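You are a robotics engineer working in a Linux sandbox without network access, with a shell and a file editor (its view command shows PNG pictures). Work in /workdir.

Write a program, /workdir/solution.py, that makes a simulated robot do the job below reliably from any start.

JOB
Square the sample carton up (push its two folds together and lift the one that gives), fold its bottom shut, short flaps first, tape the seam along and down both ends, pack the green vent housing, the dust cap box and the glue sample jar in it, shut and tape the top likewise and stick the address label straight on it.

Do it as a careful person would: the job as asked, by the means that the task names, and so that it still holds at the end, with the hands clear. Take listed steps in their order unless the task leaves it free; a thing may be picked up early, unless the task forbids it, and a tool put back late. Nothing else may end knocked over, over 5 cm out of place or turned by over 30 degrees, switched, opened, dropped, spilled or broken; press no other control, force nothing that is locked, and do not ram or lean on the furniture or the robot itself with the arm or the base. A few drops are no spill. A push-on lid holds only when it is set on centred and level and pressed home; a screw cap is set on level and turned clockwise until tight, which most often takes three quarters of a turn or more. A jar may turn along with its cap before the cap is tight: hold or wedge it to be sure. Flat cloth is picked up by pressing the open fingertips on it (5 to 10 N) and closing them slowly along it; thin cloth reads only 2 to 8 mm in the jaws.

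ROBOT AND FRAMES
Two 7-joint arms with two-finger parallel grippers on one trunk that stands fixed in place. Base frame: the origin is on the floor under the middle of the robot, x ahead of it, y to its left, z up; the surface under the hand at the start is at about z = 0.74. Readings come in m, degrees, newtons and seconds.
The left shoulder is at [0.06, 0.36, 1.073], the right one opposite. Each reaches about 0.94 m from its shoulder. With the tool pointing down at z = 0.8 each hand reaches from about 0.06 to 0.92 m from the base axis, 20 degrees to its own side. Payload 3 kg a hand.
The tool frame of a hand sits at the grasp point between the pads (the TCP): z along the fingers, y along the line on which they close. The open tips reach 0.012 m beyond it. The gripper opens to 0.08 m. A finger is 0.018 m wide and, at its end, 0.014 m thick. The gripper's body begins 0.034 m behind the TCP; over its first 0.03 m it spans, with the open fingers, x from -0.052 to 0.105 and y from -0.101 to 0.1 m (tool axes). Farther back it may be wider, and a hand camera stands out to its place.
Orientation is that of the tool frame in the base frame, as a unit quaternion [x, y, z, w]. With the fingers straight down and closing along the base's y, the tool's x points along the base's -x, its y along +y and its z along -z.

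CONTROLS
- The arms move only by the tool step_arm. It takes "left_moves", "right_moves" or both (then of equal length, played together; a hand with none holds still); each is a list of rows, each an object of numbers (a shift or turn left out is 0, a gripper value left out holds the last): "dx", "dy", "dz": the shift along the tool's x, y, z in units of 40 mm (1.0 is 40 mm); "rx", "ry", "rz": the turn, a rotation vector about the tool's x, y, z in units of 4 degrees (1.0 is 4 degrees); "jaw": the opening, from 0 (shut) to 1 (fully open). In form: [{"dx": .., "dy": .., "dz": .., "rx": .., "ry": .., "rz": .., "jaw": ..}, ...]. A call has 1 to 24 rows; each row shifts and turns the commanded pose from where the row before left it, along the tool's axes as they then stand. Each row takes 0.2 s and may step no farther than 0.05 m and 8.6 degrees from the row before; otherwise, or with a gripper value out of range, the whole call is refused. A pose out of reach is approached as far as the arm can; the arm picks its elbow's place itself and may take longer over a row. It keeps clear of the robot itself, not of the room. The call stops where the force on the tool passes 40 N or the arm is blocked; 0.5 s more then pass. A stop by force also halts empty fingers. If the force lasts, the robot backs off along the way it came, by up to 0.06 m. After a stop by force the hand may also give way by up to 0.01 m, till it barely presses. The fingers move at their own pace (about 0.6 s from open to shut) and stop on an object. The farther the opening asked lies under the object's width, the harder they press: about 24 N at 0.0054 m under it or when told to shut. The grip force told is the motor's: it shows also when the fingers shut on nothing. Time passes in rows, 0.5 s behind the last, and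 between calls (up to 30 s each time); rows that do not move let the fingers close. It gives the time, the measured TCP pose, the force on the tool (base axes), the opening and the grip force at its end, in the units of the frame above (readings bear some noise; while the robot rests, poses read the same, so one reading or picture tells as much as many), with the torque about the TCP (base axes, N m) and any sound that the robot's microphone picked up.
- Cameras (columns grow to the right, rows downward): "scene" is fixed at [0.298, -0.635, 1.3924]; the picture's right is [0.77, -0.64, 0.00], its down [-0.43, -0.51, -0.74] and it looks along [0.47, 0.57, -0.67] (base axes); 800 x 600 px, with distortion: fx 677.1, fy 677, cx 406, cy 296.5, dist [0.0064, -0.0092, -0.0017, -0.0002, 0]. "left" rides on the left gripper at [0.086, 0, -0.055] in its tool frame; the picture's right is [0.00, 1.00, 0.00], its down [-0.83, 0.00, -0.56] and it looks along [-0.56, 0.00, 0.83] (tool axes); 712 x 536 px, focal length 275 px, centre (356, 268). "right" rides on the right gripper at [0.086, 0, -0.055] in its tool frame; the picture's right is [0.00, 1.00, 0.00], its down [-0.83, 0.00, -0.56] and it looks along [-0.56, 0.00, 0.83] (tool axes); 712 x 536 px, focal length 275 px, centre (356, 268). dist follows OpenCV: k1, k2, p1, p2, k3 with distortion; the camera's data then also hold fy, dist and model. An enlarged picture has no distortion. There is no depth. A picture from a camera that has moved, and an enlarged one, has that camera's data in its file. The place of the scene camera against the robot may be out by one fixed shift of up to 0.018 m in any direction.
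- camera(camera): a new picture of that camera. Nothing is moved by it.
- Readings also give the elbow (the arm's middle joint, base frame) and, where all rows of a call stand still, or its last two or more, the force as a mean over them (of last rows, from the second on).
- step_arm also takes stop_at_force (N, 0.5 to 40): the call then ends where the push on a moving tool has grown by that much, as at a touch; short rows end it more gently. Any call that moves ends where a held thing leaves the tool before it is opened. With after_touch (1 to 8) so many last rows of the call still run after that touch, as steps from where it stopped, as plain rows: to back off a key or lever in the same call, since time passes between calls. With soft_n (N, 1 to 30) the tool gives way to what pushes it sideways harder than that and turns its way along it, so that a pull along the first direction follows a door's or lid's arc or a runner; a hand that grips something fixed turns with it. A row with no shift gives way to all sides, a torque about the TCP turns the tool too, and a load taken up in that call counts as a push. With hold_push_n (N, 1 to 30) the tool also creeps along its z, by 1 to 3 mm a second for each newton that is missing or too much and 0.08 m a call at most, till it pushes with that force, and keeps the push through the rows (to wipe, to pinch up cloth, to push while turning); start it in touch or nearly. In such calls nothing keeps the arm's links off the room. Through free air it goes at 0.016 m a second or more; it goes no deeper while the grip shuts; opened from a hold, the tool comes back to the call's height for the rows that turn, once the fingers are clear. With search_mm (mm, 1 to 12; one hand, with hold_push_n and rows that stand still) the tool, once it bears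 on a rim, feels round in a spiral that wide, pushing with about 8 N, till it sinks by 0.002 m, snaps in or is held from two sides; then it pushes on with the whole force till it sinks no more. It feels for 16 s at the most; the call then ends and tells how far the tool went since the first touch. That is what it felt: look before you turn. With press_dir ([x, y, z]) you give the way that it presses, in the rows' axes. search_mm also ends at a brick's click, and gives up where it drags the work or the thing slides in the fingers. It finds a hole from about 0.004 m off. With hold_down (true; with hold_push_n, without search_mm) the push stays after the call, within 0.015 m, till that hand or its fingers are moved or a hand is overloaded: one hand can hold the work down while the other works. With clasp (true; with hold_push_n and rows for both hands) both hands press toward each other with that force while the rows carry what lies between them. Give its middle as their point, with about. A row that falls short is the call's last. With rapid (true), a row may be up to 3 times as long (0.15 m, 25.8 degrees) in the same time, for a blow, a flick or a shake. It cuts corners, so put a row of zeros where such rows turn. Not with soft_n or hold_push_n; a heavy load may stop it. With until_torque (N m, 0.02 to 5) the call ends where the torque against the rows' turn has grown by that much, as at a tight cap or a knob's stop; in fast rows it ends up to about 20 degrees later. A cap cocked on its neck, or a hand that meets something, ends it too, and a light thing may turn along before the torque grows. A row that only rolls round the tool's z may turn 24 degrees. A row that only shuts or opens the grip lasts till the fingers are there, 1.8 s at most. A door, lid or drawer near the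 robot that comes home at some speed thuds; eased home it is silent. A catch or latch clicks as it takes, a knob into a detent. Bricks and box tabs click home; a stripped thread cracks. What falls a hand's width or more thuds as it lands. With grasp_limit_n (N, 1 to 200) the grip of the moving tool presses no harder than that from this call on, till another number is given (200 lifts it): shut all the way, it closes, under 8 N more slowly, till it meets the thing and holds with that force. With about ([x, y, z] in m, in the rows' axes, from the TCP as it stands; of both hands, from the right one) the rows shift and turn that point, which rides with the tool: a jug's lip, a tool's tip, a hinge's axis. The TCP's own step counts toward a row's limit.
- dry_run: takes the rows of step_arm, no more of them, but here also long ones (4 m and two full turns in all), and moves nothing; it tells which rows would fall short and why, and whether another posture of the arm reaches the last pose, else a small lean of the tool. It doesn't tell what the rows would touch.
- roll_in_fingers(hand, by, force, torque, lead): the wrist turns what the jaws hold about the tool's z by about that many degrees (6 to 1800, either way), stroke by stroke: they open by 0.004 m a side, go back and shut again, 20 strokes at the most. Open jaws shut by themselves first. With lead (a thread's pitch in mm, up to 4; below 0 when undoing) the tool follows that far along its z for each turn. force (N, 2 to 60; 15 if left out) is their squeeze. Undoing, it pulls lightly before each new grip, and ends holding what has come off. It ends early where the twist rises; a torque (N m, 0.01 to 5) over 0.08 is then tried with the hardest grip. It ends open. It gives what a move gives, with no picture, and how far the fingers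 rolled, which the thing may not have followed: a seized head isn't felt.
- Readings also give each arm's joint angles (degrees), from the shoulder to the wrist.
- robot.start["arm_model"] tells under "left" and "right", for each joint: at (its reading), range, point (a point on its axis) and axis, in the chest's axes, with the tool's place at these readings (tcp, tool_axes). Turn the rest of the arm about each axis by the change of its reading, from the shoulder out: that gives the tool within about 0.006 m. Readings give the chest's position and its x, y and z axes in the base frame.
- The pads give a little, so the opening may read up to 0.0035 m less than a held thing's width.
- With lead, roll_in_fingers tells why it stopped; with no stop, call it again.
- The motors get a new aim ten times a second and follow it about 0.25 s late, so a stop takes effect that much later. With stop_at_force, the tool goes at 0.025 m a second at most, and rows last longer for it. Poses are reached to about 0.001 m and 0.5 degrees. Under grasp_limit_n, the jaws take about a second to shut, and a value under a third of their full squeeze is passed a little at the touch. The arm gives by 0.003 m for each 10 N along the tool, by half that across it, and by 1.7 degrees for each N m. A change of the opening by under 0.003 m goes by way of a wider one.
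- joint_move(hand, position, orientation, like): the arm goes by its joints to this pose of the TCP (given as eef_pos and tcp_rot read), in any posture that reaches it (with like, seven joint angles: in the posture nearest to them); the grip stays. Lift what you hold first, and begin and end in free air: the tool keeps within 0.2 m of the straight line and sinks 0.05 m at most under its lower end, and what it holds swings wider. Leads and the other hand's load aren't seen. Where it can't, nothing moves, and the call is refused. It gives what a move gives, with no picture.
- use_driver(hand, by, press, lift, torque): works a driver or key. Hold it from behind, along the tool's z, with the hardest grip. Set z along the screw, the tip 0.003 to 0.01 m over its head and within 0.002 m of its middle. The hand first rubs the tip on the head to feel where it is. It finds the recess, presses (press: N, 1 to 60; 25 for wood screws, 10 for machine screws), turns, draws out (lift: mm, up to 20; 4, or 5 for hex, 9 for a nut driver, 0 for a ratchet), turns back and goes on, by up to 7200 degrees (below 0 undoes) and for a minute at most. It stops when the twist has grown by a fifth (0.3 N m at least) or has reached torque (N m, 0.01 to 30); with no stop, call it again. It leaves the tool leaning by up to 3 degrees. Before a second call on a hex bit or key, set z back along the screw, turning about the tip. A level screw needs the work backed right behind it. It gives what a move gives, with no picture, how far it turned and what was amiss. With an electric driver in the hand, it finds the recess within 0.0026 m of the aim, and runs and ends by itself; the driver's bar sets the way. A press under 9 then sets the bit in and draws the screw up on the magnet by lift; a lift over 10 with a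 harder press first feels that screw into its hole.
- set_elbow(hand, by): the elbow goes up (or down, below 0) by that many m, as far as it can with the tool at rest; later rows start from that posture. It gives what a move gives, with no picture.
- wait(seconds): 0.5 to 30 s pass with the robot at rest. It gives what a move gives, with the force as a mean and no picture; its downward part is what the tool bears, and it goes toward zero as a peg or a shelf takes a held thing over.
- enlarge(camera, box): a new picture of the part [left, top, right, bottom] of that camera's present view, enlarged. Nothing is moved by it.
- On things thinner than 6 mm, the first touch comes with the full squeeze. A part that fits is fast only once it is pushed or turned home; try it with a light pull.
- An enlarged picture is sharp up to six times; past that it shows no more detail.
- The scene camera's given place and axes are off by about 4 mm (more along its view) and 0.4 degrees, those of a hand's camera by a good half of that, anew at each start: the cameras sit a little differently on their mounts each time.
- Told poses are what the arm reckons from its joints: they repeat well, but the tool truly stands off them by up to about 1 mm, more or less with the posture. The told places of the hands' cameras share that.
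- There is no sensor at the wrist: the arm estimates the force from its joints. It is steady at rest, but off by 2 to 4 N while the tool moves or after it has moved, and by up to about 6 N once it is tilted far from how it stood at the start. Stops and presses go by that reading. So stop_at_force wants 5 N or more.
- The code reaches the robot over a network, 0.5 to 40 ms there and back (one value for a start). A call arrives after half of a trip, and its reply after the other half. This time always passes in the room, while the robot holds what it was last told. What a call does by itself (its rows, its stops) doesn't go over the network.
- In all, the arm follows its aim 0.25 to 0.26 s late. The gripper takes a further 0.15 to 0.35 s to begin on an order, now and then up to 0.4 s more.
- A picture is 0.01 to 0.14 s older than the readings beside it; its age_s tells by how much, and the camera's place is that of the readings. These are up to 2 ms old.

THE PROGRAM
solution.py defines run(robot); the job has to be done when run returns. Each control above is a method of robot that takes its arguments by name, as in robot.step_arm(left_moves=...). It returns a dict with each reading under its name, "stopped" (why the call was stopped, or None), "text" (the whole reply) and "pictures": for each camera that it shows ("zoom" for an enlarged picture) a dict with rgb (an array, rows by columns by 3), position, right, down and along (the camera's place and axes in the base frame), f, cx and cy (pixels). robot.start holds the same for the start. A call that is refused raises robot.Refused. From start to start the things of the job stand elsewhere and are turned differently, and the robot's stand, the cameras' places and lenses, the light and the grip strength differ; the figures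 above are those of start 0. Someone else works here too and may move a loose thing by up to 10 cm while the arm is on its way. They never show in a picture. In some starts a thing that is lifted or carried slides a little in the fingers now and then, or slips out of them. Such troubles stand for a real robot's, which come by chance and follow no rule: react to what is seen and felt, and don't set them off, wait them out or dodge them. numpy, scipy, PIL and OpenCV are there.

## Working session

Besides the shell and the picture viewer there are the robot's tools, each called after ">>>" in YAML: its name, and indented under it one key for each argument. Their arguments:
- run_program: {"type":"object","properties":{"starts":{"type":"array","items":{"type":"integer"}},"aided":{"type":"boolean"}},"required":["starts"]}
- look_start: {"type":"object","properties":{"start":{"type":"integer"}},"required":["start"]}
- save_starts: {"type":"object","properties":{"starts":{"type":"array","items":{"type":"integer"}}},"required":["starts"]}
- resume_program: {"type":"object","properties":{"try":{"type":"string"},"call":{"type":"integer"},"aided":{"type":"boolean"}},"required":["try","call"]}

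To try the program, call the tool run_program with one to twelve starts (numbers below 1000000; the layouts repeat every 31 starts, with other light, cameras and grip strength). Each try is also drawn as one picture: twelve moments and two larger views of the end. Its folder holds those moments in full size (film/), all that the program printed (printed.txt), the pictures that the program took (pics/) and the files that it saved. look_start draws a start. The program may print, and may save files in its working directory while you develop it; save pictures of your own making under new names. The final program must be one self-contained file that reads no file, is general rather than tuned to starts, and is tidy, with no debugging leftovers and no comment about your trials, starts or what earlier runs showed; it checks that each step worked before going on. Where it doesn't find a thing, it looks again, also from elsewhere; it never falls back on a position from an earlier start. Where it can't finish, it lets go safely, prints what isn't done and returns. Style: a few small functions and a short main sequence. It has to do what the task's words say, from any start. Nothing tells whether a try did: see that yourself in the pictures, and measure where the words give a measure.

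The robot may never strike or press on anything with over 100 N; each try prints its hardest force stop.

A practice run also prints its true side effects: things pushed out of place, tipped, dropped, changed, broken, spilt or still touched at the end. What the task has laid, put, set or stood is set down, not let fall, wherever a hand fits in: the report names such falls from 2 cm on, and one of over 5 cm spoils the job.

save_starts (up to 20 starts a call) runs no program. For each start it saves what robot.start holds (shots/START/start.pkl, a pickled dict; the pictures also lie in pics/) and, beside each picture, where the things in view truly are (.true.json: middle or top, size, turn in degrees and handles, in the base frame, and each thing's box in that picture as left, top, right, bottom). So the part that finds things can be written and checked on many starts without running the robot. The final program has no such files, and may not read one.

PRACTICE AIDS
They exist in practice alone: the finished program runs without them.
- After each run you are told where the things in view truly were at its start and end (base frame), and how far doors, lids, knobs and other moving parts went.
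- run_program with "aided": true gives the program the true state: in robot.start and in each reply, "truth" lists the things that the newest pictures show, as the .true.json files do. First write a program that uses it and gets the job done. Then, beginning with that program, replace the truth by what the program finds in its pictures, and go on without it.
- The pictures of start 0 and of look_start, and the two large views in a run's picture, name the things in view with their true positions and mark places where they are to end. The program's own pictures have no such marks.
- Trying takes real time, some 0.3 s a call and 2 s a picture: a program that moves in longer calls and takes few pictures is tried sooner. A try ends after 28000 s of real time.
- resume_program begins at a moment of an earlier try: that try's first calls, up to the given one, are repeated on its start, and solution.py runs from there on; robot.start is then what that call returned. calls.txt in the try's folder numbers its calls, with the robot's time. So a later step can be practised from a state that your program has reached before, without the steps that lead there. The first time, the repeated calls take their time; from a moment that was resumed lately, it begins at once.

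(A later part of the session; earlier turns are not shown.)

>>> run_program:
  starts: [235,236,237,238,239,240,241,242,243,244,245,246]

```text
start 235: the program ran to its end; ended at 773 s after 349 calls; force stops 0; side effects: none; picture: runs/095_start235/film.png
truly, at the start (base frame, m): sample carton middle [0.73, -0.19, 0.742], turned -90.0 degrees; green vent housing middle [0.615, 0.055, 0.755], turned -87.0 degrees; sample carton inside top [0.685, -0.19, 0.823], turned -90.0 degrees; dust cap box middle [0.736, 0.208, 0.758], turned -90.0 degrees; glue sample jar middle [0.693, 0.087, 0.762], turned 73.0 degrees; address label middle [0.86, 0.06, 0.815], turned -90.0 degrees; label feeder middle [0.886, 0.06, 0.777], turned -90.0 degrees; sample carton back bottom flap middle [0.639, -0.35, 0.751], turned to 0.0 degrees (shut 90.0, open 0.0); sample carton front bottom flap middle [0.639, -0.19, 0.742], turned to 0.0 degrees (shut 90.0, open 0.0); sample carton left bottom flap middle [0.643, -0.15, 0.748], turned to 0.0 degrees (shut 90.0, open 0.0); sample carton right bottom flap middle [0.643, -0.39, 0.745], turned to -0.0 degrees (shut 90.0, open 0.0); sample carton left wall middle [0.73, -0.15, 0.748], turned to 2.0 degrees (shut 90.0, open 0.0); sample carton back wall middle [0.73, -0.35, 0.751], turned to 178.0 degrees (shut 90.0, open 0.0); sample carton left top flap middle [0.817, -0.15, 0.748], turned to 0.0 degrees (shut 90.0, open 0.0); sample carton right wall middle [0.73, -0.39, 0.745], turned to 2.0 degrees (shut 90.0, open 0.0)
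truly, at the end (base frame, m): sample carton middle [0.618, -0.235, 0.792], turned 160.0 degrees; address label middle [0.636, -0.115, 0.845], turned -109.0 degrees; red tape gun middle [0.759, -0.611, 0.769], turned 11.0 degrees; sample carton front top flap middle [0.631, -0.197, 0.843], turned to 90.1 degrees (shut 90.0, open 0.0)
truly, parts that move: sample carton back bottom flap turns from 90 (shut) to 0 (open) degrees: 0 at the start, 0 to 90.3 on the way, 90 at the end; sample carton front bottom flap turns from 90 (shut) to 0 (open) degrees: 0 at the start, 0 to 90.3 on the way, 90 at the end; sample carton left bottom flap turns from 90 (shut) to 0 (open) degrees: 0 at the start, -7.6 to 143.7 on the way, 89.7 at the end; sample carton right bottom flap turns from 90 (shut) to 0 (open) degrees: -0 at the start, -7.6 to 149.6 on the way, 89.7 at the end; sample carton left wall turns from 90 (shut) to 0 (open) degrees: 2 at the start, 2 to 130.8 on the way, 89.7 at the end; sample carton back wall turns from 90 (shut) to 0 (open) degrees: 178 at the start, 49.2 to 178 on the way, 90.3 at the end; sample carton left top flap turns from 90 (shut) to 0 (open) degrees: 0 at the start, -8 to 149.1 on the way, 90 at the end; sample carton right wall turns from 90 (shut) to 0 (open) degrees: 2 at the start, 2 to 130.8 on the way, 89.7 at the end

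start 236: the program ran to its end; ended at 812 s after 367 calls; force stops 0; side effects: none; picture: runs/095_start236/film.png
truly, at the start (base frame, m): sample carton middle [0.73, -0.24, 0.742], turned -90.0 degrees; green vent housing middle [0.609, -0.048, 0.755], turned 126.0 degrees; sample carton inside top [0.685, -0.24, 0.823], turned -90.0 degrees; dust cap box middle [0.743, 0.07, 0.758], turned -106.0 degrees; glue sample jar middle [0.731, -0.074, 0.762], turned 154.0 degrees; address label middle [0.86, 0.01, 0.815], turned -90.0 degrees; sample carton front bottom flap middle [0.639, -0.24, 0.742], turned to 0.0 degrees (shut 90.0, open 0.0); sample carton left bottom flap middle [0.642, -0.2, 0.748], turned to 0.0 degrees (shut 90.0, open 0.0); sample carton back bottom flap middle [0.639, -0.4, 0.751], turned to 0.0 degrees (shut 90.0, open 0.0); sample carton right bottom flap middle [0.642, -0.44, 0.745], turned to -0.0 degrees (shut 90.0, open 0.0); sample carton left wall middle [0.73, -0.2, 0.748], turned to 2.0 degrees (shut 90.0, open 0.0); sample carton back wall middle [0.73, -0.4, 0.751], turned to 178.0 degrees (shut 90.0, open 0.0)
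truly, at the end (base frame, m): sample carton middle [0.617, -0.24, 0.792], turned 159.0 degrees; address label middle [0.639, -0.123, 0.845], turned -112.0 degrees; red tape gun middle [0.758, -0.665, 0.769], turned 11.0 degrees; sample carton front top flap middle [0.631, -0.202, 0.843], turned to 90.2 degrees (shut 90.0, open 0.0)
truly, parts that move: sample carton front bottom flap turns from 90 (shut) to 0 (open) degrees: 0 at the start, -1.5 to 90.3 on the way, 90 at the end; sample carton left bottom flap turns from 90 (shut) to 0 (open) degrees: 0 at the start, -7.5 to 148.4 on the way, 89.7 at the end; sample carton back bottom flap turns from 90 (shut) to 0 (open) degrees: 0 at the start, -1.5 to 90.3 on the way, 90 at the end; sample carton right bottom flap turns from 90 (shut) to 0 (open) degrees: -0 at the start, -8.1 to 148.3 on the way, 89.7 at the end; sample carton left wall turns from 90 (shut) to 0 (open) degrees: 2 at the start, 2 to 130.9 on the way, 89.3 at the end; sample carton back wall turns from 90 (shut) to 0 (open) degrees: 178 at the start, 49.1 to 178 on the way, 90.7 at the end; sample carton back top flap turns from 90 (shut) to 0 (open) degrees: 0 at the start, -86.6 to 90.4 on the way, 90.3 at the end; sample carton front top flap turns from 90 (shut) to 0 (open) degrees: 0 at the start, -86.8 to 90.4 on the way, 90.2 at the end

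start 237: the program ran to its end; ended at 857 s after 385 calls; force stops 0; side effects: none; picture: runs/095_start237/film.png
truly, at the start (base frame, m): sample carton middle [0.686, -0.203, 0.742], turned -56.0 degrees; green vent housing middle [0.629, 0.038, 0.755], turned -83.0 degrees; sample carton inside top [0.648, -0.227, 0.823], turned -56.0 degrees; dust cap box middle [0.776, 0.229, 0.758], turned -166.0 degrees; glue sample jar middle [0.708, 0.016, 0.762], turned -12.0 degrees; address label middle [0.79, 0.048, 0.815], turned -91.0 degrees; sample carton left bottom flap middle [0.591, -0.218, 0.748], turned to 0.0 degrees (shut 90.0, open 0.0); label feeder middle [0.816, 0.047, 0.777], turned -91.0 degrees; sample carton front bottom flap middle [0.61, -0.253, 0.742], turned to 0.0 degrees (shut 90.0, open 0.0); sample carton left wall middle [0.664, -0.169, 0.748], turned to 2.0 degrees (shut 90.0, open 0.0); sample carton back bottom flap middle [0.698, -0.387, 0.751], turned to 0.0 degrees (shut 90.0, open 0.0); sample carton left top flap middle [0.736, -0.121, 0.748], turned to 0.0 degrees (shut 90.0, open 0.0); sample carton right bottom flap middle [0.723, -0.418, 0.745], turned to -0.0 degrees (shut 90.0, open 0.0); sample carton front top flap middle [0.762, -0.152, 0.742], turned to 0.0 degrees (shut 90.0, open 0.0); sample carton back wall middle [0.774, -0.336, 0.751], turned to 178.0 degrees (shut 90.0, open 0.0)
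truly, at the end (base frame, m): sample carton middle [0.616, -0.236, 0.792], turned 160.0 degrees; address label middle [0.636, -0.121, 0.845], turned -109.0 degrees; sample carton front top flap middle [0.63, -0.198, 0.843], turned to 90.2 degrees (shut 90.0, open 0.0)
truly, parts that move: sample carton left bottom flap turns from 90 (shut) to 0 (open) degrees: 0 at the start, -7.6 to 143 on the way, 89.7 at the end; sample carton front bottom flap turns from 90 (shut) to 0 (open) degrees: 0 at the start, 0 to 90.3 on the way, 90 at the end; sample carton left wall turns from 90 (shut) to 0 (open) degrees: 2 at the start, 2 to 132.5 on the way, 89.5 at the end; sample carton back bottom flap turns from 90 (shut) to 0 (open) degrees: 0 at the start, 0 to 90.3 on the way, 90 at the end; sample carton left top flap turns from 90 (shut) to 0 (open) degrees: 0 at the start, -8.1 to 150 on the way, 90.4 at the end; sample carton right bottom flap turns from 90 (shut) to 0 (open) degrees: -0 at the start, -8.1 to 150.8 on the way, 89.7 at the end; sample carton front top flap turns from 90 (shut) to 0 (open) degrees: 0 at the start, -88.4 to 90.3 on the way, 90.2 at the end; sample carton back wall turns from 90 (shut) to 0 (open) degrees: 178 at the start, 47.5 to 178 on the way, 90.5 at the end

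start 238: the program ran to its end; ended at 1103 s after 567 calls; force stops 0; side effects: none; picture: runs/095_start238/film.png
truly, at the start (base frame, m): sample carton middle [0.712, -0.17, 0.742], turned -91.0 degrees; green vent housing middle [0.704, 0.125, 0.755], turned 65.0 degrees; sample carton inside top [0.667, -0.169, 0.823], turned -91.0 degrees; dust cap box middle [0.864, 0.215, 0.758], turned -101.0 degrees; glue sample jar middle [0.586, 0.027, 0.762], turned 15.0 degrees; address label middle [0.883, 0.08, 0.815], turned -88.0 degrees; sample carton back bottom flap middle [0.617, -0.328, 0.751], turned to 0.0 degrees (shut 90.0, open 0.0); sample carton front bottom flap middle [0.62, -0.168, 0.742], turned to 0.0 degrees (shut 90.0, open 0.0); sample carton left bottom flap middle [0.625, -0.128, 0.748], turned to 0.0 degrees (shut 90.0, open 0.0); sample carton right bottom flap middle [0.62, -0.368, 0.745], turned to -0.0 degrees (shut 90.0, open 0.0); sample carton back wall middle [0.708, -0.33, 0.751], turned to 178.0 degrees (shut 90.0, open 0.0); sample carton left wall middle [0.712, -0.13, 0.748], turned to 2.0 degrees (shut 90.0, open 0.0); sample carton right wall middle [0.707, -0.37, 0.745], turned to 2.0 degrees (shut 90.0, open 0.0); sample carton back top flap middle [0.799, -0.332, 0.751], turned to 0.0 degrees (shut 90.0, open 0.0); sample carton front top flap middle [0.803, -0.172, 0.742], turned to 0.0 degrees (shut 90.0, open 0.0); sample carton left top flap middle [0.8, -0.132, 0.748], turned to 0.0 degrees (shut 90.0, open 0.0)
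truly, at the end (base frame, m): sample carton middle [0.616, -0.238, 0.792], turned 160.0 degrees; address label middle [0.634, -0.119, 0.845], turned -109.0 degrees; sample carton front top flap middle [0.63, -0.2, 0.843], turned to 90.2 degrees (shut 90.0, open 0.0); red tape gun middle [0.834, -0.587, 0.769], turned 24.0 degrees
truly, parts that move: sample carton back bottom flap turns from 90 (shut) to 0 (open) degrees: 0 at the start, 0 to 90.3 on the way, 90 at the end; sample carton front bottom flap turns from 90 (shut) to 0 (open) degrees: 0 at the start, 0 to 90.3 on the way, 90 at the end; sample carton left bottom flap turns from 90 (shut) to 0 (open) degrees: 0 at the start, -7.4 to 145.7 on the way, 89.7 at the end; sample carton right bottom flap turns from 90 (shut) to 0 (open) degrees: -0 at the start, -7.8 to 147.4 on the way, 89.7 at the end; sample carton back wall turns from 90 (shut) to 0 (open) degrees: 178 at the start, 48.4 to 178 on the way, 90.3 at the end; sample carton left wall turns from 90 (shut) to 0 (open) degrees: 2 at the start, 2 to 131.6 on the way, 89.7 at the end; sample carton right wall turns from 90 (shut) to 0 (open) degrees: 2 at the start, 2 to 131.6 on the way, 89.7 at the end; sample carton back top flap turns from 90 (shut) to 0 (open) degrees: 0 at the start, -86.5 to 90.3 on the way, 90.3 at the end
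Trouble: stopped in row 8 (left hand): the held thing left the tool; the commanded pose is now the measured one.
Trouble: the tape gun is not in the fingers.
Trouble: stopped in row 9 (right hand): the held thing left the tool; the commanded pose is now the measured one.
Trouble: stopped in row 8 (left hand): the held thing left the tool; the commanded pose is now the measured one.
Trouble: stopped in row 12 (left hand): the held thing left the tool; the commanded pose is now the measured one.
Trouble: stopped in row 15 (left hand): the held thing left the tool; the commanded pose is now the measured one.
Trouble: the tape gun is not in the fingers.
Trouble: stopped in row 9 (right hand): the held thing left the tool; the commanded pose is now the measured one.

start 239: the program ran to its end; ended at 805 s after 373 calls; force stops 0; side effects: none; picture: runs/095_start239/film.png
truly, at the start (base frame, m): sample carton middle [0.728, -0.187, 0.742], turned -80.0 degrees; green vent housing middle [0.651, 0.02, 0.755], turned 78.0 degrees; sample carton inside top [0.684, -0.195, 0.823], turned -80.0 degrees; dust cap box middle [0.754, 0.159, 0.758], turned -110.0 degrees; glue sample jar middle [0.747, 0.0, 0.762], turned 24.0 degrees; address label middle [0.883, 0.126, 0.815], turned -90.0 degrees; sample carton back bottom flap middle [0.667, -0.36, 0.751], turned to 0.0 degrees (shut 90.0, open 0.0); sample carton right bottom flap middle [0.678, -0.399, 0.745], turned to -0.0 degrees (shut 90.0, open 0.0); sample carton front bottom flap middle [0.638, -0.203, 0.742], turned to 0.0 degrees (shut 90.0, open 0.0); sample carton left bottom flap middle [0.635, -0.163, 0.748], turned to 0.0 degrees (shut 90.0, open 0.0); sample carton back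 wall middle [0.757, -0.344, 0.751], turned to 178.0 degrees (shut 90.0, open 0.0); sample carton right wall middle [0.764, -0.384, 0.745], turned to 2.0 degrees (shut 90.0, open 0.0); sample carton left wall middle [0.721, -0.147, 0.748], turned to 2.0 degrees (shut 90.0, open 0.0); label feeder middle [0.909, 0.126, 0.777], turned -90.0 degrees; sample carton back top flap middle [0.846, -0.328, 0.751], turned to 0.0 degrees (shut 90.0, open 0.0); sample carton right top flap middle [0.85, -0.368, 0.745], turned to -0.0 degrees (shut 90.0, open 0.0)
truly, at the end (base frame, m): sample carton middle [0.611, -0.242, 0.792], turned 158.0 degrees; address label middle [0.636, -0.126, 0.845], turned -112.0 degrees; sample carton front top flap middle [0.627, -0.205, 0.843], turned to 90.2 degrees (shut 90.0, open 0.0)
truly, parts that move: sample carton back bottom flap turns from 90 (shut) to 0 (open) degrees: 0 at the start, 0 to 90.3 on the way, 90 at the end; sample carton right bottom flap turns from 90 (shut) to 0 (open) degrees: -0 at the start, -8 to 149.7 on the way, 89.7 at the end; sample carton front bottom flap turns from 90 (shut) to 0 (open) degrees: 0 at the start, 0 to 90.3 on the way, 90 at the end; sample carton left bottom flap turns from 90 (shut) to 0 (open) degrees: 0 at the start, -7.2 to 145.9 on the way, 89.7 at the end; sample carton back wall turns from 90 (shut) to 0 (open) degrees: 178 at the start, 49 to 178 on the way, 91 at the end; sample carton right wall turns from 90 (shut) to 0 (open) degrees: 2 at the start, 2 to 131 on the way, 89 at the end; sample carton left wall turns from 90 (shut) to 0 (open) degrees: 2 at the start, 2 to 131 on the way, 89 at the end; sample carton back top flap turns from 90 (shut) to 0 (open) degrees: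 0 at the start, -86.3 to 90.3 on the way, 90.3 at the end

start 240: the program ran to its end; ended at 772 s after 346 calls; force stops 0; side effects: none; picture: runs/095_start240/film.png
truly, at the start (base frame, m): sample carton middle [0.724, -0.205, 0.742], turned -84.0 degrees; green vent housing middle [0.628, 0.104, 0.755], turned -67.0 degrees; sample carton inside top [0.679, -0.209, 0.823], turned -84.0 degrees; dust cap box middle [0.751, 0.247, 0.758], turned -112.0 degrees; glue sample jar middle [0.746, -0.013, 0.762], turned -90.0 degrees; address label middle [0.89, 0.093, 0.815], turned -98.0 degrees; sample carton back bottom flap middle [0.649, -0.373, 0.751], turned to 0.0 degrees (shut 90.0, open 0.0); sample carton right bottom flap middle [0.657, -0.413, 0.745], turned to -0.0 degrees (shut 90.0, open 0.0); sample carton front bottom flap middle [0.633, -0.214, 0.742], turned to 0.0 degrees (shut 90.0, open 0.0); sample carton back wall middle [0.74, -0.364, 0.751], turned to 178.0 degrees (shut 90.0, open 0.0); sample carton left bottom flap middle [0.632, -0.174, 0.748], turned to 0.0 degrees (shut 90.0, open 0.0); sample carton right wall middle [0.744, -0.404, 0.745], turned to 2.0 degrees (shut 90.0, open 0.0); sample carton left wall middle [0.719, -0.165, 0.748], turned to 2.0 degrees (shut 90.0, open 0.0); label feeder middle [0.916, 0.09, 0.777], turned -98.0 degrees; sample carton back top flap middle [0.831, -0.354, 0.751], turned to 0.0 degrees (shut 90.0, open 0.0); red tape gun middle [0.75, -0.562, 0.769], turned -3.0 degrees
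truly, at the end (base frame, m): sample carton middle [0.611, -0.242, 0.792], turned 159.0 degrees; address label middle [0.642, -0.127, 0.845], turned -111.0 degrees; red tape gun middle [0.756, -0.56, 0.769], turned -2.0 degrees; sample carton front top flap middle [0.626, -0.204, 0.843], turned to 90.1 degrees (shut 90.0, open 0.0)
truly, parts that move: sample carton back bottom flap turns from 90 (shut) to 0 (open) degrees: 0 at the start, 0 to 90.3 on the way, 90 at the end; sample carton right bottom flap turns from 90 (shut) to 0 (open) degrees: -0 at the start, -7.8 to 146.1 on the way, 89.7 at the end; sample carton front bottom flap turns from 90 (shut) to 0 (open) degrees: 0 at the start, 0 to 90.3 on the way, 90 at the end; sample carton back wall turns from 90 (shut) to 0 (open) degrees: 178 at the start, 49.4 to 178 on the way, 90.9 at the end; sample carton left bottom flap turns from 90 (shut) to 0 (open) degrees: 0 at the start, -7.6 to 146.5 on the way, 89.7 at the end; sample carton right wall turns from 90 (shut) to 0 (open) degrees: 2 at the start, 2 to 130.6 on the way, 89.1 at the end; sample carton left wall turns from 90 (shut) to 0 (open) degrees: 2 at the start, 2 to 130.6 on the way, 89.1 at the end; sample carton back top flap turns from 90 (shut) to 0 (open) degrees: 0 at the start, -87.8 to 90.3 on the way, 90.3 at the end

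start 241: the program ran to its end; ended at 849 s after 397 calls; force stops 0; side effects: none; picture: runs/095_start241/film.png
truly, at the start (base frame, m): sample carton middle [0.73, -0.19, 0.742], turned -90.0 degrees; green vent housing middle [0.592, 0.094, 0.755], turned -78.0 degrees; sample carton inside top [0.685, -0.19, 0.823], turned -90.0 degrees; dust cap box middle [0.675, 0.155, 0.758], turned 88.0 degrees; glue sample jar middle [0.715, -0.04, 0.762], turned 175.0 degrees; address label middle [0.86, 0.06, 0.815], turned -90.0 degrees; label feeder middle [0.886, 0.06, 0.777], turned -90.0 degrees; sample carton back bottom flap middle [0.639, -0.35, 0.751], turned to 0.0 degrees (shut 90.0, open 0.0); sample carton front bottom flap middle [0.639, -0.19, 0.742], turned to 0.0 degrees (shut 90.0, open 0.0); sample carton left bottom flap middle [0.643, -0.15, 0.748], turned to 0.0 degrees (shut 90.0, open 0.0); sample carton right bottom flap middle [0.642, -0.39, 0.745], turned to -0.0 degrees (shut 90.0, open 0.0); sample carton left wall middle [0.73, -0.15, 0.748], turned to 2.0 degrees (shut 90.0, open 0.0); sample carton back wall middle [0.73, -0.35, 0.751], turned to 178.0 degrees (shut 90.0, open 0.0); sample carton left top flap middle [0.817, -0.15, 0.748], turned to 0.0 degrees (shut 90.0, open 0.0)
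truly, at the end (base frame, m): sample carton middle [0.616, -0.237, 0.792], turned 159.0 degrees; address label middle [0.634, -0.117, 0.845], turned -110.0 degrees; red tape gun middle [0.761, -0.613, 0.769], turned 11.0 degrees; sample carton front top flap middle [0.63, -0.199, 0.843], turned to 90.1 degrees (shut 90.0, open 0.0)
truly, parts that move: sample carton back bottom flap turns from 90 (shut) to 0 (open) degrees: 0 at the start, 0 to 90.3 on the way, 90 at the end; sample carton front bottom flap turns from 90 (shut) to 0 (open) degrees: 0 at the start, 0 to 90.3 on the way, 90 at the end; sample carton left bottom flap turns from 90 (shut) to 0 (open) degrees: 0 at the start, -7.6 to 144.7 on the way, 89.7 at the end; sample carton right bottom flap turns from 90 (shut) to 0 (open) degrees: -0 at the start, -8 to 148.7 on the way, 89.7 at the end; sample carton left wall turns from 90 (shut) to 0 (open) degrees: 2 at the start, 2 to 131.6 on the way, 89.6 at the end; sample carton back wall turns from 90 (shut) to 0 (open) degrees: 178 at the start, 48.4 to 178 on the way, 90.4 at the end; sample carton left top flap turns from 90 (shut) to 0 (open) degrees: 0 at the start, -7.9 to 148.9 on the way, 90 at the end; sample carton right wall turns from 90 (shut) to 0 (open) degrees: 2 at the start, 2 to 131.6 on the way, 89.6 at the end
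Trouble: stopped in row 8 (left hand): the held thing left the tool; the commanded pose is now the measured one.
Trouble: stopped in row 1 (left hand): the held thing left the tool; the commanded pose is now the measured one.

start 242: the program ran to its end; ended at 748 s after 337 calls; force stops 0; side effects: none; picture: runs/095_start242/film.png
truly, at the start (base frame, m): sample carton middle [0.73, -0.19, 0.742], turned -90.0 degrees; green vent housing middle [0.714, 0.025, 0.755], turned 146.0 degrees; sample carton inside top [0.685, -0.19, 0.823], turned -90.0 degrees; dust cap box middle [0.627, 0.182, 0.758], turned 64.0 degrees; glue sample jar middle [0.729, 0.125, 0.762], turned -124.0 degrees; address label middle [0.86, 0.06, 0.815], turned -90.0 degrees; sample carton back bottom flap middle [0.639, -0.35, 0.751], turned to 0.0 degrees (shut 90.0, open 0.0); sample carton front bottom flap middle [0.639, -0.19, 0.742], turned to 0.0 degrees (shut 90.0, open 0.0); sample carton left bottom flap middle [0.643, -0.15, 0.748], turned to 0.0 degrees (shut 90.0, open 0.0); sample carton back wall middle [0.73, -0.35, 0.751], turned to 178.0 degrees (shut 90.0, open 0.0); sample carton left wall middle [0.73, -0.15, 0.748], turned to 2.0 degrees (shut 90.0, open 0.0); sample carton back top flap middle [0.821, -0.35, 0.751], turned to 0.0 degrees (shut 90.0, open 0.0); sample carton front top flap middle [0.821, -0.19, 0.742], turned to 0.0 degrees (shut 90.0, open 0.0); sample carton left top flap middle [0.817, -0.15, 0.748], turned to 0.0 degrees (shut 90.0, open 0.0)
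truly, at the end (base frame, m): sample carton middle [0.616, -0.236, 0.792], turned 159.0 degrees; address label middle [0.635, -0.118, 0.845], turned -111.0 degrees; red tape gun middle [0.763, -0.611, 0.769], turned 12.0 degrees; sample carton front top flap middle [0.63, -0.198, 0.843], turned to 90.2 degrees (shut 90.0, open 0.0)
truly, parts that move: sample carton back bottom flap turns from 90 (shut) to 0 (open) degrees: 0 at the start, 0 to 90.3 on the way, 90 at the end; sample carton front bottom flap turns from 90 (shut) to 0 (open) degrees: 0 at the start, 0 to 90.3 on the way, 90 at the end; sample carton left bottom flap turns from 90 (shut) to 0 (open) degrees: 0 at the start, -8 to 146.1 on the way, 89.7 at the end; sample carton back wall turns from 90 (shut) to 0 (open) degrees: 178 at the start, 49 to 178 on the way, 90.3 at the end; sample carton left wall turns from 90 (shut) to 0 (open) degrees: 2 at the start, 2 to 131 on the way, 89.7 at the end; sample carton back top flap turns from 90 (shut) to 0 (open) degrees: 0 at the start, -86.2 to 90.3 on the way, 90.3 at the end; sample carton front top flap turns from 90 (shut) to 0 (open) degrees: 0 at the start, -87.4 to 90.3 on the way, 90.2 at the end; sample carton left top flap turns from 90 (shut) to 0 (open) degrees: 0 at the start, -8.2 to 149.8 on the way, 90.2 at the end

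start 243: the program ran to its end; ended at 794 s after 358 calls; force stops 0; side effects: none; picture: runs/095_start243/film.png
truly, at the start (base frame, m): sample carton middle [0.668, -0.241, 0.742], turned -80.0 degrees; green vent housing middle [0.616, 0.032, 0.755], turned 141.0 degrees; sample carton inside top [0.624, -0.249, 0.823], turned -80.0 degrees; dust cap box middle [0.746, -0.035, 0.758], turned -104.0 degrees; glue sample jar middle [0.799, 0.193, 0.762], turned 162.0 degrees; address label middle [0.855, 0.072, 0.815], turned -115.0 degrees; sample carton back bottom flap middle [0.606, -0.414, 0.751], turned to 0.0 degrees (shut 90.0, open 0.0); label feeder middle [0.878, 0.061, 0.777], turned -115.0 degrees; sample carton front bottom flap middle [0.578, -0.257, 0.742], turned to 0.0 degrees (shut 90.0, open 0.0); sample carton left bottom flap middle [0.575, -0.217, 0.748], turned to 0.0 degrees (shut 90.0, open 0.0); sample carton right bottom flap middle [0.617, -0.453, 0.745], turned to -0.0 degrees (shut 90.0, open 0.0); sample carton back wall middle [0.696, -0.398, 0.751], turned to 178.0 degrees (shut 90.0, open 0.0); sample carton left wall middle [0.661, -0.201, 0.748], turned to 2.0 degrees (shut 90.0, open 0.0); sample carton right wall middle [0.703, -0.438, 0.745], turned to 2.0 degrees (shut 90.0, open 0.0); sample carton left top flap middle [0.747, -0.186, 0.748], turned to 0.0 degrees (shut 90.0, open 0.0); sample carton back top flap middle [0.786, -0.382, 0.751], turned to 0.0 degrees (shut 90.0, open 0.0)
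truly, at the end (base frame, m): sample carton middle [0.616, -0.239, 0.792], turned 158.0 degrees; address label middle [0.636, -0.12, 0.845], turned -112.0 degrees; red tape gun middle [0.789, -0.621, 0.769], turned 34.0 degrees; sample carton front top flap middle [0.63, -0.201, 0.843], turned to 90.2 degrees (shut 90.0, open 0.0)
truly, parts that move: sample carton back bottom flap turns from 90 (shut) to 0 (open) degrees: 0 at the start, 0 to 90.3 on the way, 90 at the end; sample carton front bottom flap turns from 90 (shut) to 0 (open) degrees: 0 at the start, 0 to 90.3 on the way, 90 at the end; sample carton left bottom flap turns from 90 (shut) to 0 (open) degrees: 0 at the start, -7.8 to 146 on the way, 89.7 at the end; sample carton right bottom flap turns from 90 (shut) to 0 (open) degrees: -0 at the start, -8.1 to 147.6 on the way, 89.7 at the end; sample carton back wall turns from 90 (shut) to 0 (open) degrees: 178 at the start, 49.3 to 178 on the way, 90.5 at the end; sample carton left wall turns from 90 (shut) to 0 (open) degrees: 2 at the start, 2 to 130.7 on the way, 89.5 at the end; sample carton right wall turns from 90 (shut) to 0 (open) degrees: 2 at the start, 2 to 130.7 on the way, 89.5 at the end; sample carton left top flap turns from 90 (shut) to 0 (open) degrees: 0 at the start, -7.6 to 147.7 on the way, 90 at the end

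start 244: the program ran to its end; ended at 852 s after 403 calls; force stops 0; side effects: none; picture: runs/095_start244/film.png
truly, at the start (base frame, m): sample carton middle [0.727, -0.139, 0.742], turned -76.0 degrees; green vent housing middle [0.62, 0.228, 0.755], turned -23.0 degrees; sample carton inside top [0.684, -0.15, 0.823], turned -76.0 degrees; dust cap box middle [0.791, 0.248, 0.758], turned -162.0 degrees; glue sample jar middle [0.744, 0.099, 0.762], turned -59.0 degrees; address label middle [0.868, 0.117, 0.815], turned -95.0 degrees; sample carton front bottom flap middle [0.638, -0.161, 0.742], turned to 0.0 degrees (shut 90.0, open 0.0); sample carton left bottom flap middle [0.633, -0.121, 0.748], turned to 0.0 degrees (shut 90.0, open 0.0); sample carton back bottom flap middle [0.677, -0.316, 0.751], turned to 0.0 degrees (shut 90.0, open 0.0); sample carton right bottom flap middle [0.69, -0.354, 0.745], turned to -0.0 degrees (shut 90.0, open 0.0); sample carton left wall middle [0.717, -0.1, 0.748], turned to 2.0 degrees (shut 90.0, open 0.0); sample carton back wall middle [0.765, -0.294, 0.751], turned to 178.0 degrees (shut 90.0, open 0.0); sample carton right wall middle [0.775, -0.334, 0.745], turned to 2.0 degrees (shut 90.0, open 0.0); sample carton left top flap middle [0.802, -0.079, 0.748], turned to 0.0 degrees (shut 90.0, open 0.0); sample carton front top flap middle [0.816, -0.117, 0.742], turned to 0.0 degrees (shut 90.0, open 0.0); sample carton back top flap middle [0.854, -0.273, 0.751], turned to 0.0 degrees (shut 90.0, open 0.0)
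truly, at the end (base frame, m): sample carton middle [0.615, -0.242, 0.792], turned 159.0 degrees; address label middle [0.634, -0.121, 0.845], turned -111.0 degrees; sample carton front top flap middle [0.63, -0.204, 0.843], turned to 90.1 degrees (shut 90.0, open 0.0); red tape gun middle [0.83, -0.517, 0.769], turned 39.0 degrees
truly, parts that move: sample carton front bottom flap turns from 90 (shut) to 0 (open) degrees: 0 at the start, 0 to 90.3 on the way, 90 at the end; sample carton left bottom flap turns from 90 (shut) to 0 (open) degrees: 0 at the start, -7.6 to 146.7 on the way, 89.7 at the end; sample carton back bottom flap turns from 90 (shut) to 0 (open) degrees: 0 at the start, 0 to 90.3 on the way, 90 at the end; sample carton right bottom flap turns from 90 (shut) to 0 (open) degrees: -0 at the start, -7.8 to 148.2 on the way, 89.7 at the end; sample carton left wall turns from 90 (shut) to 0 (open) degrees: 2 at the start, 2 to 130.8 on the way, 89.1 at the end; sample carton back wall turns from 90 (shut) to 0 (open) degrees: 178 at the start, 49.2 to 178 on the way, 90.9 at the end; sample carton right wall turns from 90 (shut) to 0 (open) degrees: 2 at the start, 2 to 130.8 on the way, 89.1 at the end; sample carton left top flap turns from 90 (shut) to 0 (open) degrees: 0 at the start, -8.2 to 148.8 on the way, 90 at the end
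Trouble: stopped in row 7 (left hand): the held thing left the tool; the commanded pose is now the measured one.
Trouble: stopped in row 11 (left hand): the held thing left the tool; the commanded pose is now the measured one.

start 245: the program ran to its end; ended at 806 s after 370 calls; force stops 0; side effects: none; picture: runs/095_start245/film.png
truly, at the start (base frame, m): sample carton middle [0.734, -0.118, 0.742], turned -114.0 degrees; green vent housing middle [0.59, 0.176, 0.755], turned -65.0 degrees; sample carton inside top [0.693, -0.1, 0.823], turned -114.0 degrees; dust cap box middle [0.773, 0.232, 0.758], turned -130.0 degrees; glue sample jar middle [0.728, 0.092, 0.762], turned 31.0 degrees; address label middle [0.891, 0.18, 0.815], turned -89.0 degrees; sample carton back bottom flap middle [0.585, -0.226, 0.751], turned to 0.0 degrees (shut 90.0, open 0.0); sample carton right bottom flap middle [0.572, -0.265, 0.745], turned to -0.0 degrees (shut 90.0, open 0.0); sample carton back wall middle [0.668, -0.264, 0.751], turned to 178.0 degrees (shut 90.0, open 0.0); sample carton right wall middle [0.651, -0.301, 0.745], turned to 2.0 degrees (shut 90.0, open 0.0); sample carton back top flap middle [0.751, -0.301, 0.751], turned to 0.0 degrees (shut 90.0, open 0.0); sample carton right top flap middle [0.731, -0.336, 0.745], turned to -0.0 degrees (shut 90.0, open 0.0); sample carton front bottom flap middle [0.65, -0.081, 0.742], turned to 0.0 degrees (shut 90.0, open 0.0); sample carton left bottom flap middle [0.67, -0.046, 0.748], turned to 0.0 degrees (shut 90.0, open 0.0); sample carton left wall middle [0.75, -0.082, 0.748], turned to 2.0 degrees (shut 90.0, open 0.0); label feeder middle [0.917, 0.181, 0.777], turned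 -89.0 degrees
truly, at the end (base frame, m): sample carton middle [0.61, -0.242, 0.792], turned 157.0 degrees; address label middle [0.636, -0.124, 0.845], turned -113.0 degrees; sample carton front top flap middle [0.626, -0.204, 0.843], turned to 90.2 degrees (shut 90.0, open 0.0)
truly, parts that move: sample carton back bottom flap turns from 90 (shut) to 0 (open) degrees: 0 at the start, 0 to 90.3 on the way, 90 at the end; sample carton right bottom flap turns from 90 (shut) to 0 (open) degrees: -0 at the start, -7.8 to 146.5 on the way, 89.7 at the end; sample carton back wall turns from 90 (shut) to 0 (open) degrees: 178 at the start, 48.7 to 178 on the way, 90.9 at the end; sample carton right wall turns from 90 (shut) to 0 (open) degrees: 2 at the start, 2 to 131.3 on the way, 89.1 at the end; sample carton back top flap turns from 90 (shut) to 0 (open) degrees: 0 at the start, -87.2 to 90.3 on the way, 90.3 at the end; sample carton right top flap turns from 90 (shut) to 0 (open) degrees: -0 at the start, -8.6 to 138.9 on the way, 90 at the end; sample carton front bottom flap turns from 90 (shut) to 0 (open) degrees: 0 at the start, 0 to 90.3 on the way, 90 at the end; sample carton left bottom flap turns from 90 (shut) to 0 (open) degrees: 0 at the start, -7.8 to 146.3 on the way, 89.7 at the end

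start 246: the program ran to its end; ended at 766 s after 335 calls; force stops 0; side effects: none; picture: runs/095_start246/film.png
truly, at the start (base frame, m): sample carton middle [0.73, -0.19, 0.742], turned -90.0 degrees; green vent housing middle [0.6, 0.033, 0.755], turned -121.0 degrees; sample carton inside top [0.685, -0.19, 0.823], turned -90.0 degrees; dust cap box middle [0.728, 0.184, 0.758], turned 125.0 degrees; glue sample jar middle [0.607, 0.162, 0.762], turned -89.0 degrees; address label middle [0.86, 0.06, 0.815], turned -90.0 degrees; sample carton back bottom flap middle [0.639, -0.35, 0.751], turned to 0.0 degrees (shut 90.0, open 0.0); sample carton front bottom flap middle [0.639, -0.19, 0.742], turned to 0.0 degrees (shut 90.0, open 0.0); sample carton right bottom flap middle [0.642, -0.39, 0.745], turned to -0.0 degrees (shut 90.0, open 0.0); sample carton left bottom flap middle [0.643, -0.15, 0.748], turned to 0.0 degrees (shut 90.0, open 0.0); sample carton back wall middle [0.73, -0.35, 0.751], turned to 178.0 degrees (shut 90.0, open 0.0); sample carton right wall middle [0.73, -0.391, 0.745], turned to 2.0 degrees (shut 90.0, open 0.0); sample carton left wall middle [0.73, -0.15, 0.748], turned to 2.0 degrees (shut 90.0, open 0.0); sample carton back top flap middle [0.821, -0.35, 0.751], turned to 0.0 degrees (shut 90.0, open 0.0); sample carton front top flap middle [0.821, -0.19, 0.742], turned to 0.0 degrees (shut 90.0, open 0.0); sample carton right top flap middle [0.817, -0.39, 0.745], turned to -0.0 degrees (shut 90.0, open 0.0)
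truly, at the end (base frame, m): sample carton middle [0.609, -0.24, 0.792], turned 158.0 degrees; address label middle [0.64, -0.123, 0.845], turned -112.0 degrees; red tape gun middle [0.762, -0.606, 0.769], turned 10.0 degrees; sample carton front top flap middle [0.625, -0.202, 0.843], turned to 90.1 degrees (shut 90.0, open 0.0)
truly, parts that move: sample carton back bottom flap turns from 90 (shut) to 0 (open) degrees: 0 at the start, 0 to 90.3 on the way, 90 at the end; sample carton front bottom flap turns from 90 (shut) to 0 (open) degrees: 0 at the start, 0 to 90.3 on the way, 90 at the end; sample carton right bottom flap turns from 90 (shut) to 0 (open) degrees: -0 at the start, -7.7 to 148 on the way, 89.7 at the end; sample carton left bottom flap turns from 90 (shut) to 0 (open) degrees: 0 at the start, -7.9 to 145.8 on the way, 89.7 at the end; sample carton back wall turns from 90 (shut) to 0 (open) degrees: 178 at the start, 48.7 to 178 on the way, 90.8 at the end; sample carton right wall turns from 90 (shut) to 0 (open) degrees: 2 at the start, 2 to 131.3 on the way, 89.2 at the end; sample carton left wall turns from 90 (shut) to 0 (open) degrees: 2 at the start, 2 to 131.3 on the way, 89.2 at the end; sample carton back top flap turns from 90 (shut) to 0 (open) degrees: 0 at the start, -86.4 to 90.3 on the way, 90.3 at the end
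```

```bash
cd /workdir; cat ends tails | cut -c1-240; ./ends 095
```

```text
#!/usr/bin/env python3
# ends RUN: last picture (label) of each try -> v/m.jpg
import sys,glob,cv2,numpy as np
T=[]
for D in sorted(glob.glob(f'/workdir/runs/{sys.argv[1]}*')):
    P=sorted(glob.glob(D+'/pics/*_right.png')); im=cv2.imread(P[-1])[20:420,110:610]; im=cv2.resize(im,(400,320),interpolation=cv2.INTER_AREA)
    cv2.putText(im,D[-3:],(4,20),0,.7,(0,255,255),2); T.append(im)
while len(T)%4: T.append(T[0]*0)
cv2.imwrite('/workdir/v/m.jpg',np.vstack([np.hstack(T[i:i+4]) for i in range(0,len(T),4)]))
#!/usr/bin/env python3
# tails RUN: rectified end walls (bottom near/far, top near/far; line = 5 cm down) and the last look inside -> v/m.jpg
import sys,glob,cv2,json,numpy as np
exec(open('/workdir/src/a_base.py').read())
def rect(f,pts):
    j=json.load(open(f[:-3]+'json')); s=(pts-j['position'])@np.array([j['right'],j['down'],j['along']]).T
    return cv2.remap(cv2.imread(f),np.float32(j['f']*s[...,:2]/s[...,2:]+(j['cx'],j['cy'])),None,cv2.INTER_LINEAR)
R=[]
for D in sorted(glob.glob(f'/workdir/runs/{sys.argv[1]}*')):
    F=sorted(glob.glob(D+'/pics/*t.png')); P=np.array([json.load(open(f[:-3]+'json'))['position'] for f in F]); row=[]
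    for rim in (RIM_INVERTED,RIM_UPRIGHT):
        for side in (1,-1):
            lid=WORK@at(z=rim+LID); want=transform(viewpoint(transform(lid,(0,side*.12,-LID)),-20 if side>0 else 125,.2,48),CAMERA)
            ok=np.flatnonzero((np.linalg.norm(P-want,axis=1)<.06)&(abs(P[:,2]-want[2])<.02))
            u,v=np.meshgrid(np.linspace(-.07,.07,140),np.linspace(.03,-.11,140))
            im=rect(F[ok[-1]],transform(lid,np.dstack([u,0*u+side*.123,v]))) if len(ok) else np.zeros((140,140,3),np.uint8)
            im[80,::4]=(255,255,0); im[30,::4]=(255,255,0); row.append(im)
    ok=[i for i in range(len(F)) if 'left' in F[i] and np.linalg.norm(P[i]-transform(WORK,(0,0,.33)))<.045]
    u,v=np.meshgrid(np.linspace(.14,-.14,200),np.linspace(.098,-.098,140))
    im=rect(F[ok[-1]],transform(WORK,np.dstack([v,u,0*u+.035]))) if ok else np.zeros((140,200,3),np.uint8)
    cv2.putText(im,D[-3:],(4,20),0,.6,(0,255,255),2); R.append(np.hstack(row+[im,np.zeros((140,8,3),np.uint8)]))
if len(R)%2: R.append(R[0]*0)
cv2.imwrite('/workdir/v/m.jpg',np.vstack([np.hstack(R[i:i+2]) for i in range(0,len(R),2)]))
```

View /workdir/v/m.jpg

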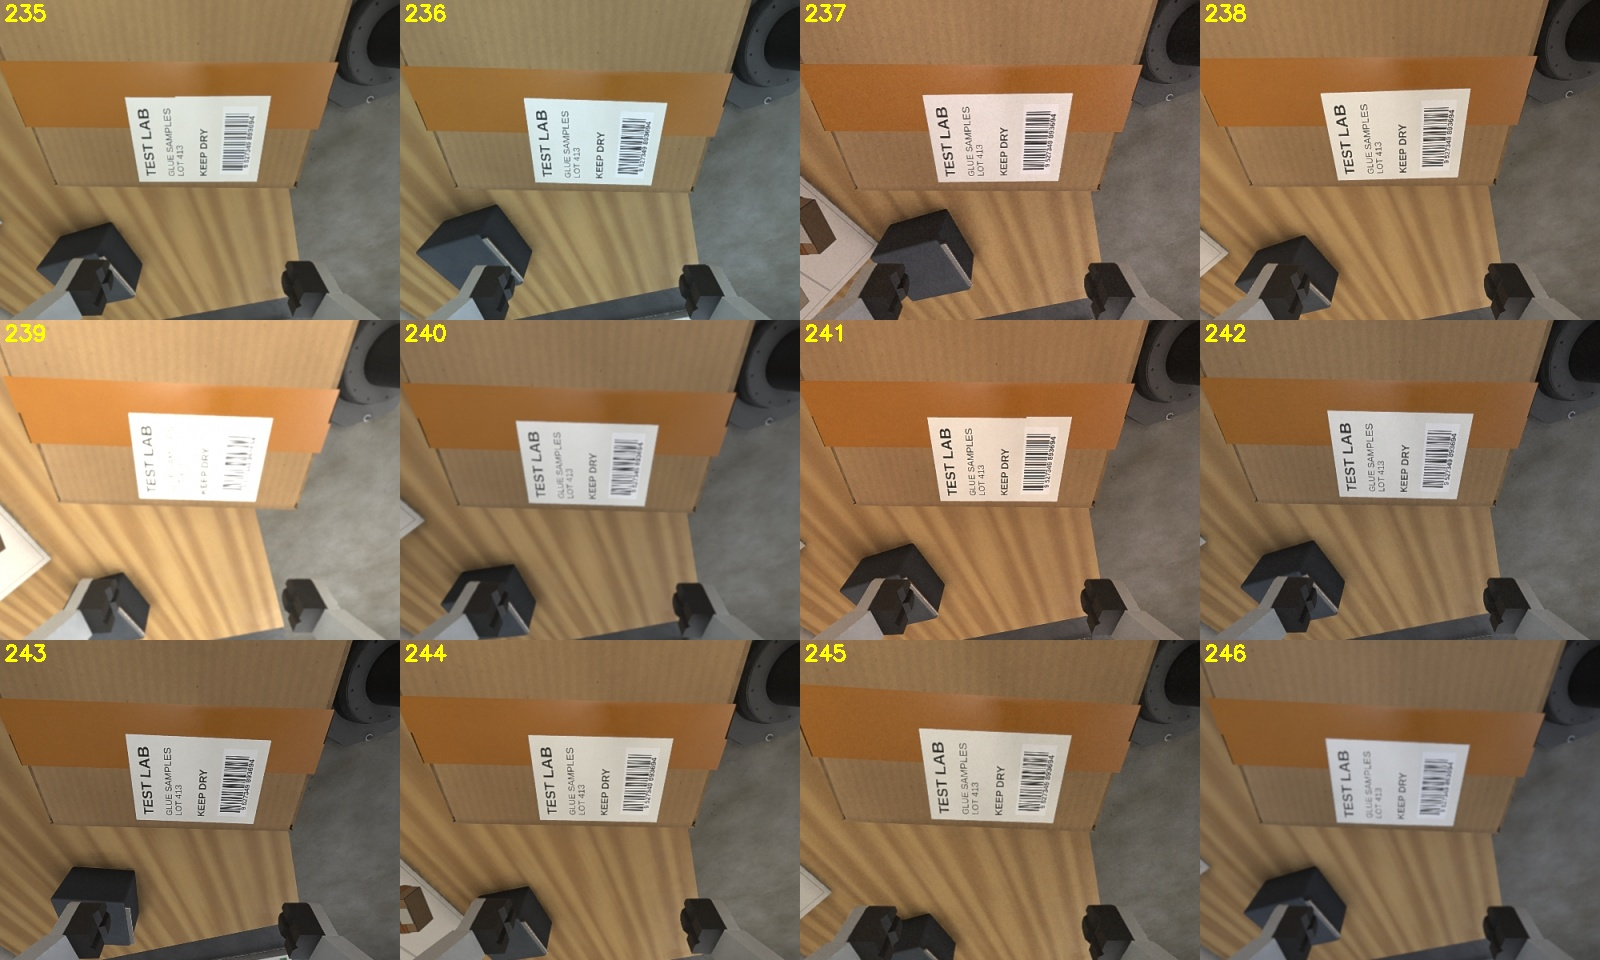

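```bash
cd /workdir && ./tails 095
```

```text
(no output)
```

View /workdir/v/m.jpg

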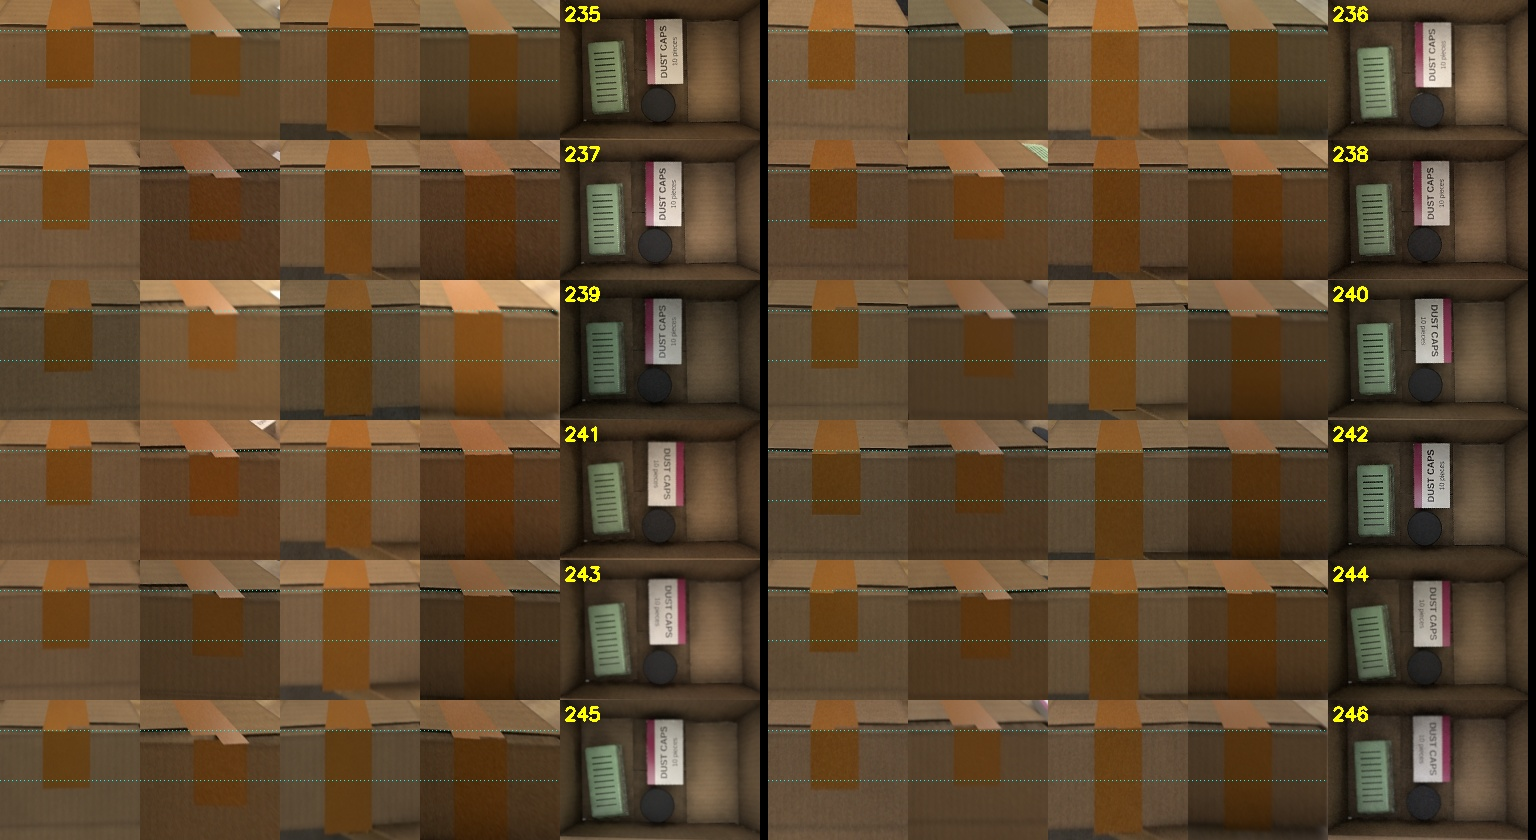

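```bash
cd /workdir && ./mk see
```

```text
(no output)
```

>>> run_program:
  starts: [238]
  aided: true

```text
start 238: the program ran to its end; ended at 1044 s after 481 calls; force stops 0; side effects: none; picture: runs/096_start238/film.png
truly, at the start (base frame, m): sample carton middle [0.712, -0.17, 0.742], turned -91.0 degrees; green vent housing middle [0.704, 0.125, 0.755], turned 65.0 degrees; sample carton inside top [0.667, -0.169, 0.823], turned -91.0 degrees; dust cap box middle [0.864, 0.215, 0.758], turned -101.0 degrees; glue sample jar middle [0.586, 0.027, 0.762], turned 15.0 degrees; address label middle [0.883, 0.08, 0.815], turned -88.0 degrees; sample carton back bottom flap middle [0.617, -0.328, 0.751], turned to 0.0 degrees (shut 90.0, open 0.0); sample carton front bottom flap middle [0.62, -0.168, 0.742], turned to 0.0 degrees (shut 90.0, open 0.0); sample carton left bottom flap middle [0.625, -0.128, 0.748], turned to 0.0 degrees (shut 90.0, open 0.0); sample carton right bottom flap middle [0.62, -0.368, 0.745], turned to -0.0 degrees (shut 90.0, open 0.0); sample carton back wall middle [0.708, -0.33, 0.751], turned to 178.0 degrees (shut 90.0, open 0.0); sample carton left wall middle [0.712, -0.13, 0.748], turned to 2.0 degrees (shut 90.0, open 0.0); sample carton right wall middle [0.707, -0.37, 0.745], turned to 2.0 degrees (shut 90.0, open 0.0); sample carton back top flap middle [0.799, -0.332, 0.751], turned to 0.0 degrees (shut 90.0, open 0.0); sample carton front top flap middle [0.803, -0.172, 0.742], turned to 0.0 degrees (shut 90.0, open 0.0); sample carton left top flap middle [0.8, -0.132, 0.748], turned to 0.0 degrees (shut 90.0, open 0.0)
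truly, at the end (base frame, m): sample carton middle [0.613, -0.241, 0.792], turned 158.0 degrees; address label middle [0.641, -0.126, 0.845], turned -112.0 degrees; sample carton front top flap middle [0.628, -0.203, 0.843], turned to 90.2 degrees (shut 90.0, open 0.0); red tape gun middle [0.831, -0.592, 0.769], turned 22.0 degrees
truly, parts that move: sample carton back bottom flap turns from 90 (shut) to 0 (open) degrees: 0 at the start, 0 to 90.3 on the way, 90 at the end; sample carton front bottom flap turns from 90 (shut) to 0 (open) degrees: 0 at the start, 0 to 90.3 on the way, 90 at the end; sample carton left bottom flap turns from 90 (shut) to 0 (open) degrees: 0 at the start, -8 to 147.7 on the way, 89.7 at the end; sample carton right bottom flap turns from 90 (shut) to 0 (open) degrees: -0 at the start, -7.7 to 146.3 on the way, 89.7 at the end; sample carton back wall turns from 90 (shut) to 0 (open) degrees: 178 at the start, 49.5 to 178 on the way, 90.6 at the end; sample carton left wall turns from 90 (shut) to 0 (open) degrees: 2 at the start, 2 to 130.5 on the way, 89.4 at the end; sample carton right wall turns from 90 (shut) to 0 (open) degrees: 2 at the start, 2 to 130.5 on the way, 89.4 at the end; sample carton back top flap turns from 90 (shut) to 0 (open) degrees: 0 at the start, -86.6 to 90.3 on the way, 90.3 at the end
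Trouble: stopped in row 9 (right hand): the held thing left the tool; the commanded pose is now the measured one.
Trouble: no room to grasp the dust cap box.
```

```bash
cd /workdir && ./fin; grep -B1 "TROUBLE" runs/096*/log.txt | grep '^#' | sed -E 's/ q\([^)]*\)//g; s/\| c.*//' | cut -c1-150; awk '/^#/{n=$1} /TROUBLE|FALLEN|NOT INSIDE|FAILED|CRASH|see tape [0-9]/{print "  " n, $0}' runs/096*/log.txt | sed 's/  */ /g' | cut -c1-100
```

```text
 1583  9132 72383 solution.py
#113 283s put_gun_back<tape_seam R[707,-400,1000] e0,0,0 F0,-4,-3 o0.0 
 #113 TROUBLE stopped in row 9 (right hand): the held thing left the tool; the commanded pose is now
 #132 FALLEN tape gun True upturned at 915,-570,740,-168 true 955,-572,767,-170 tilt 176
 #152 FALLEN tape gun True upturned at 714,-572,740,-172 true 743,-575,767,-172 tilt 176
 #170 FALLEN tape gun True upturned at 624,-568,740,-172 true 655,-572,767,-172 tilt 176
 #190 FALLEN tape gun True None at 730,-575,740,-10 true 693,-578,769,-10 tilt 0
 #206 see tape 100,100,98
 #285 TROUBLE no room to grasp the dust cap box
 #302 FALLEN dust cap box True None at 899,306,740,-102 true 900,305,758,-102 tilt 0
 #440 see tape 100,100,100
```

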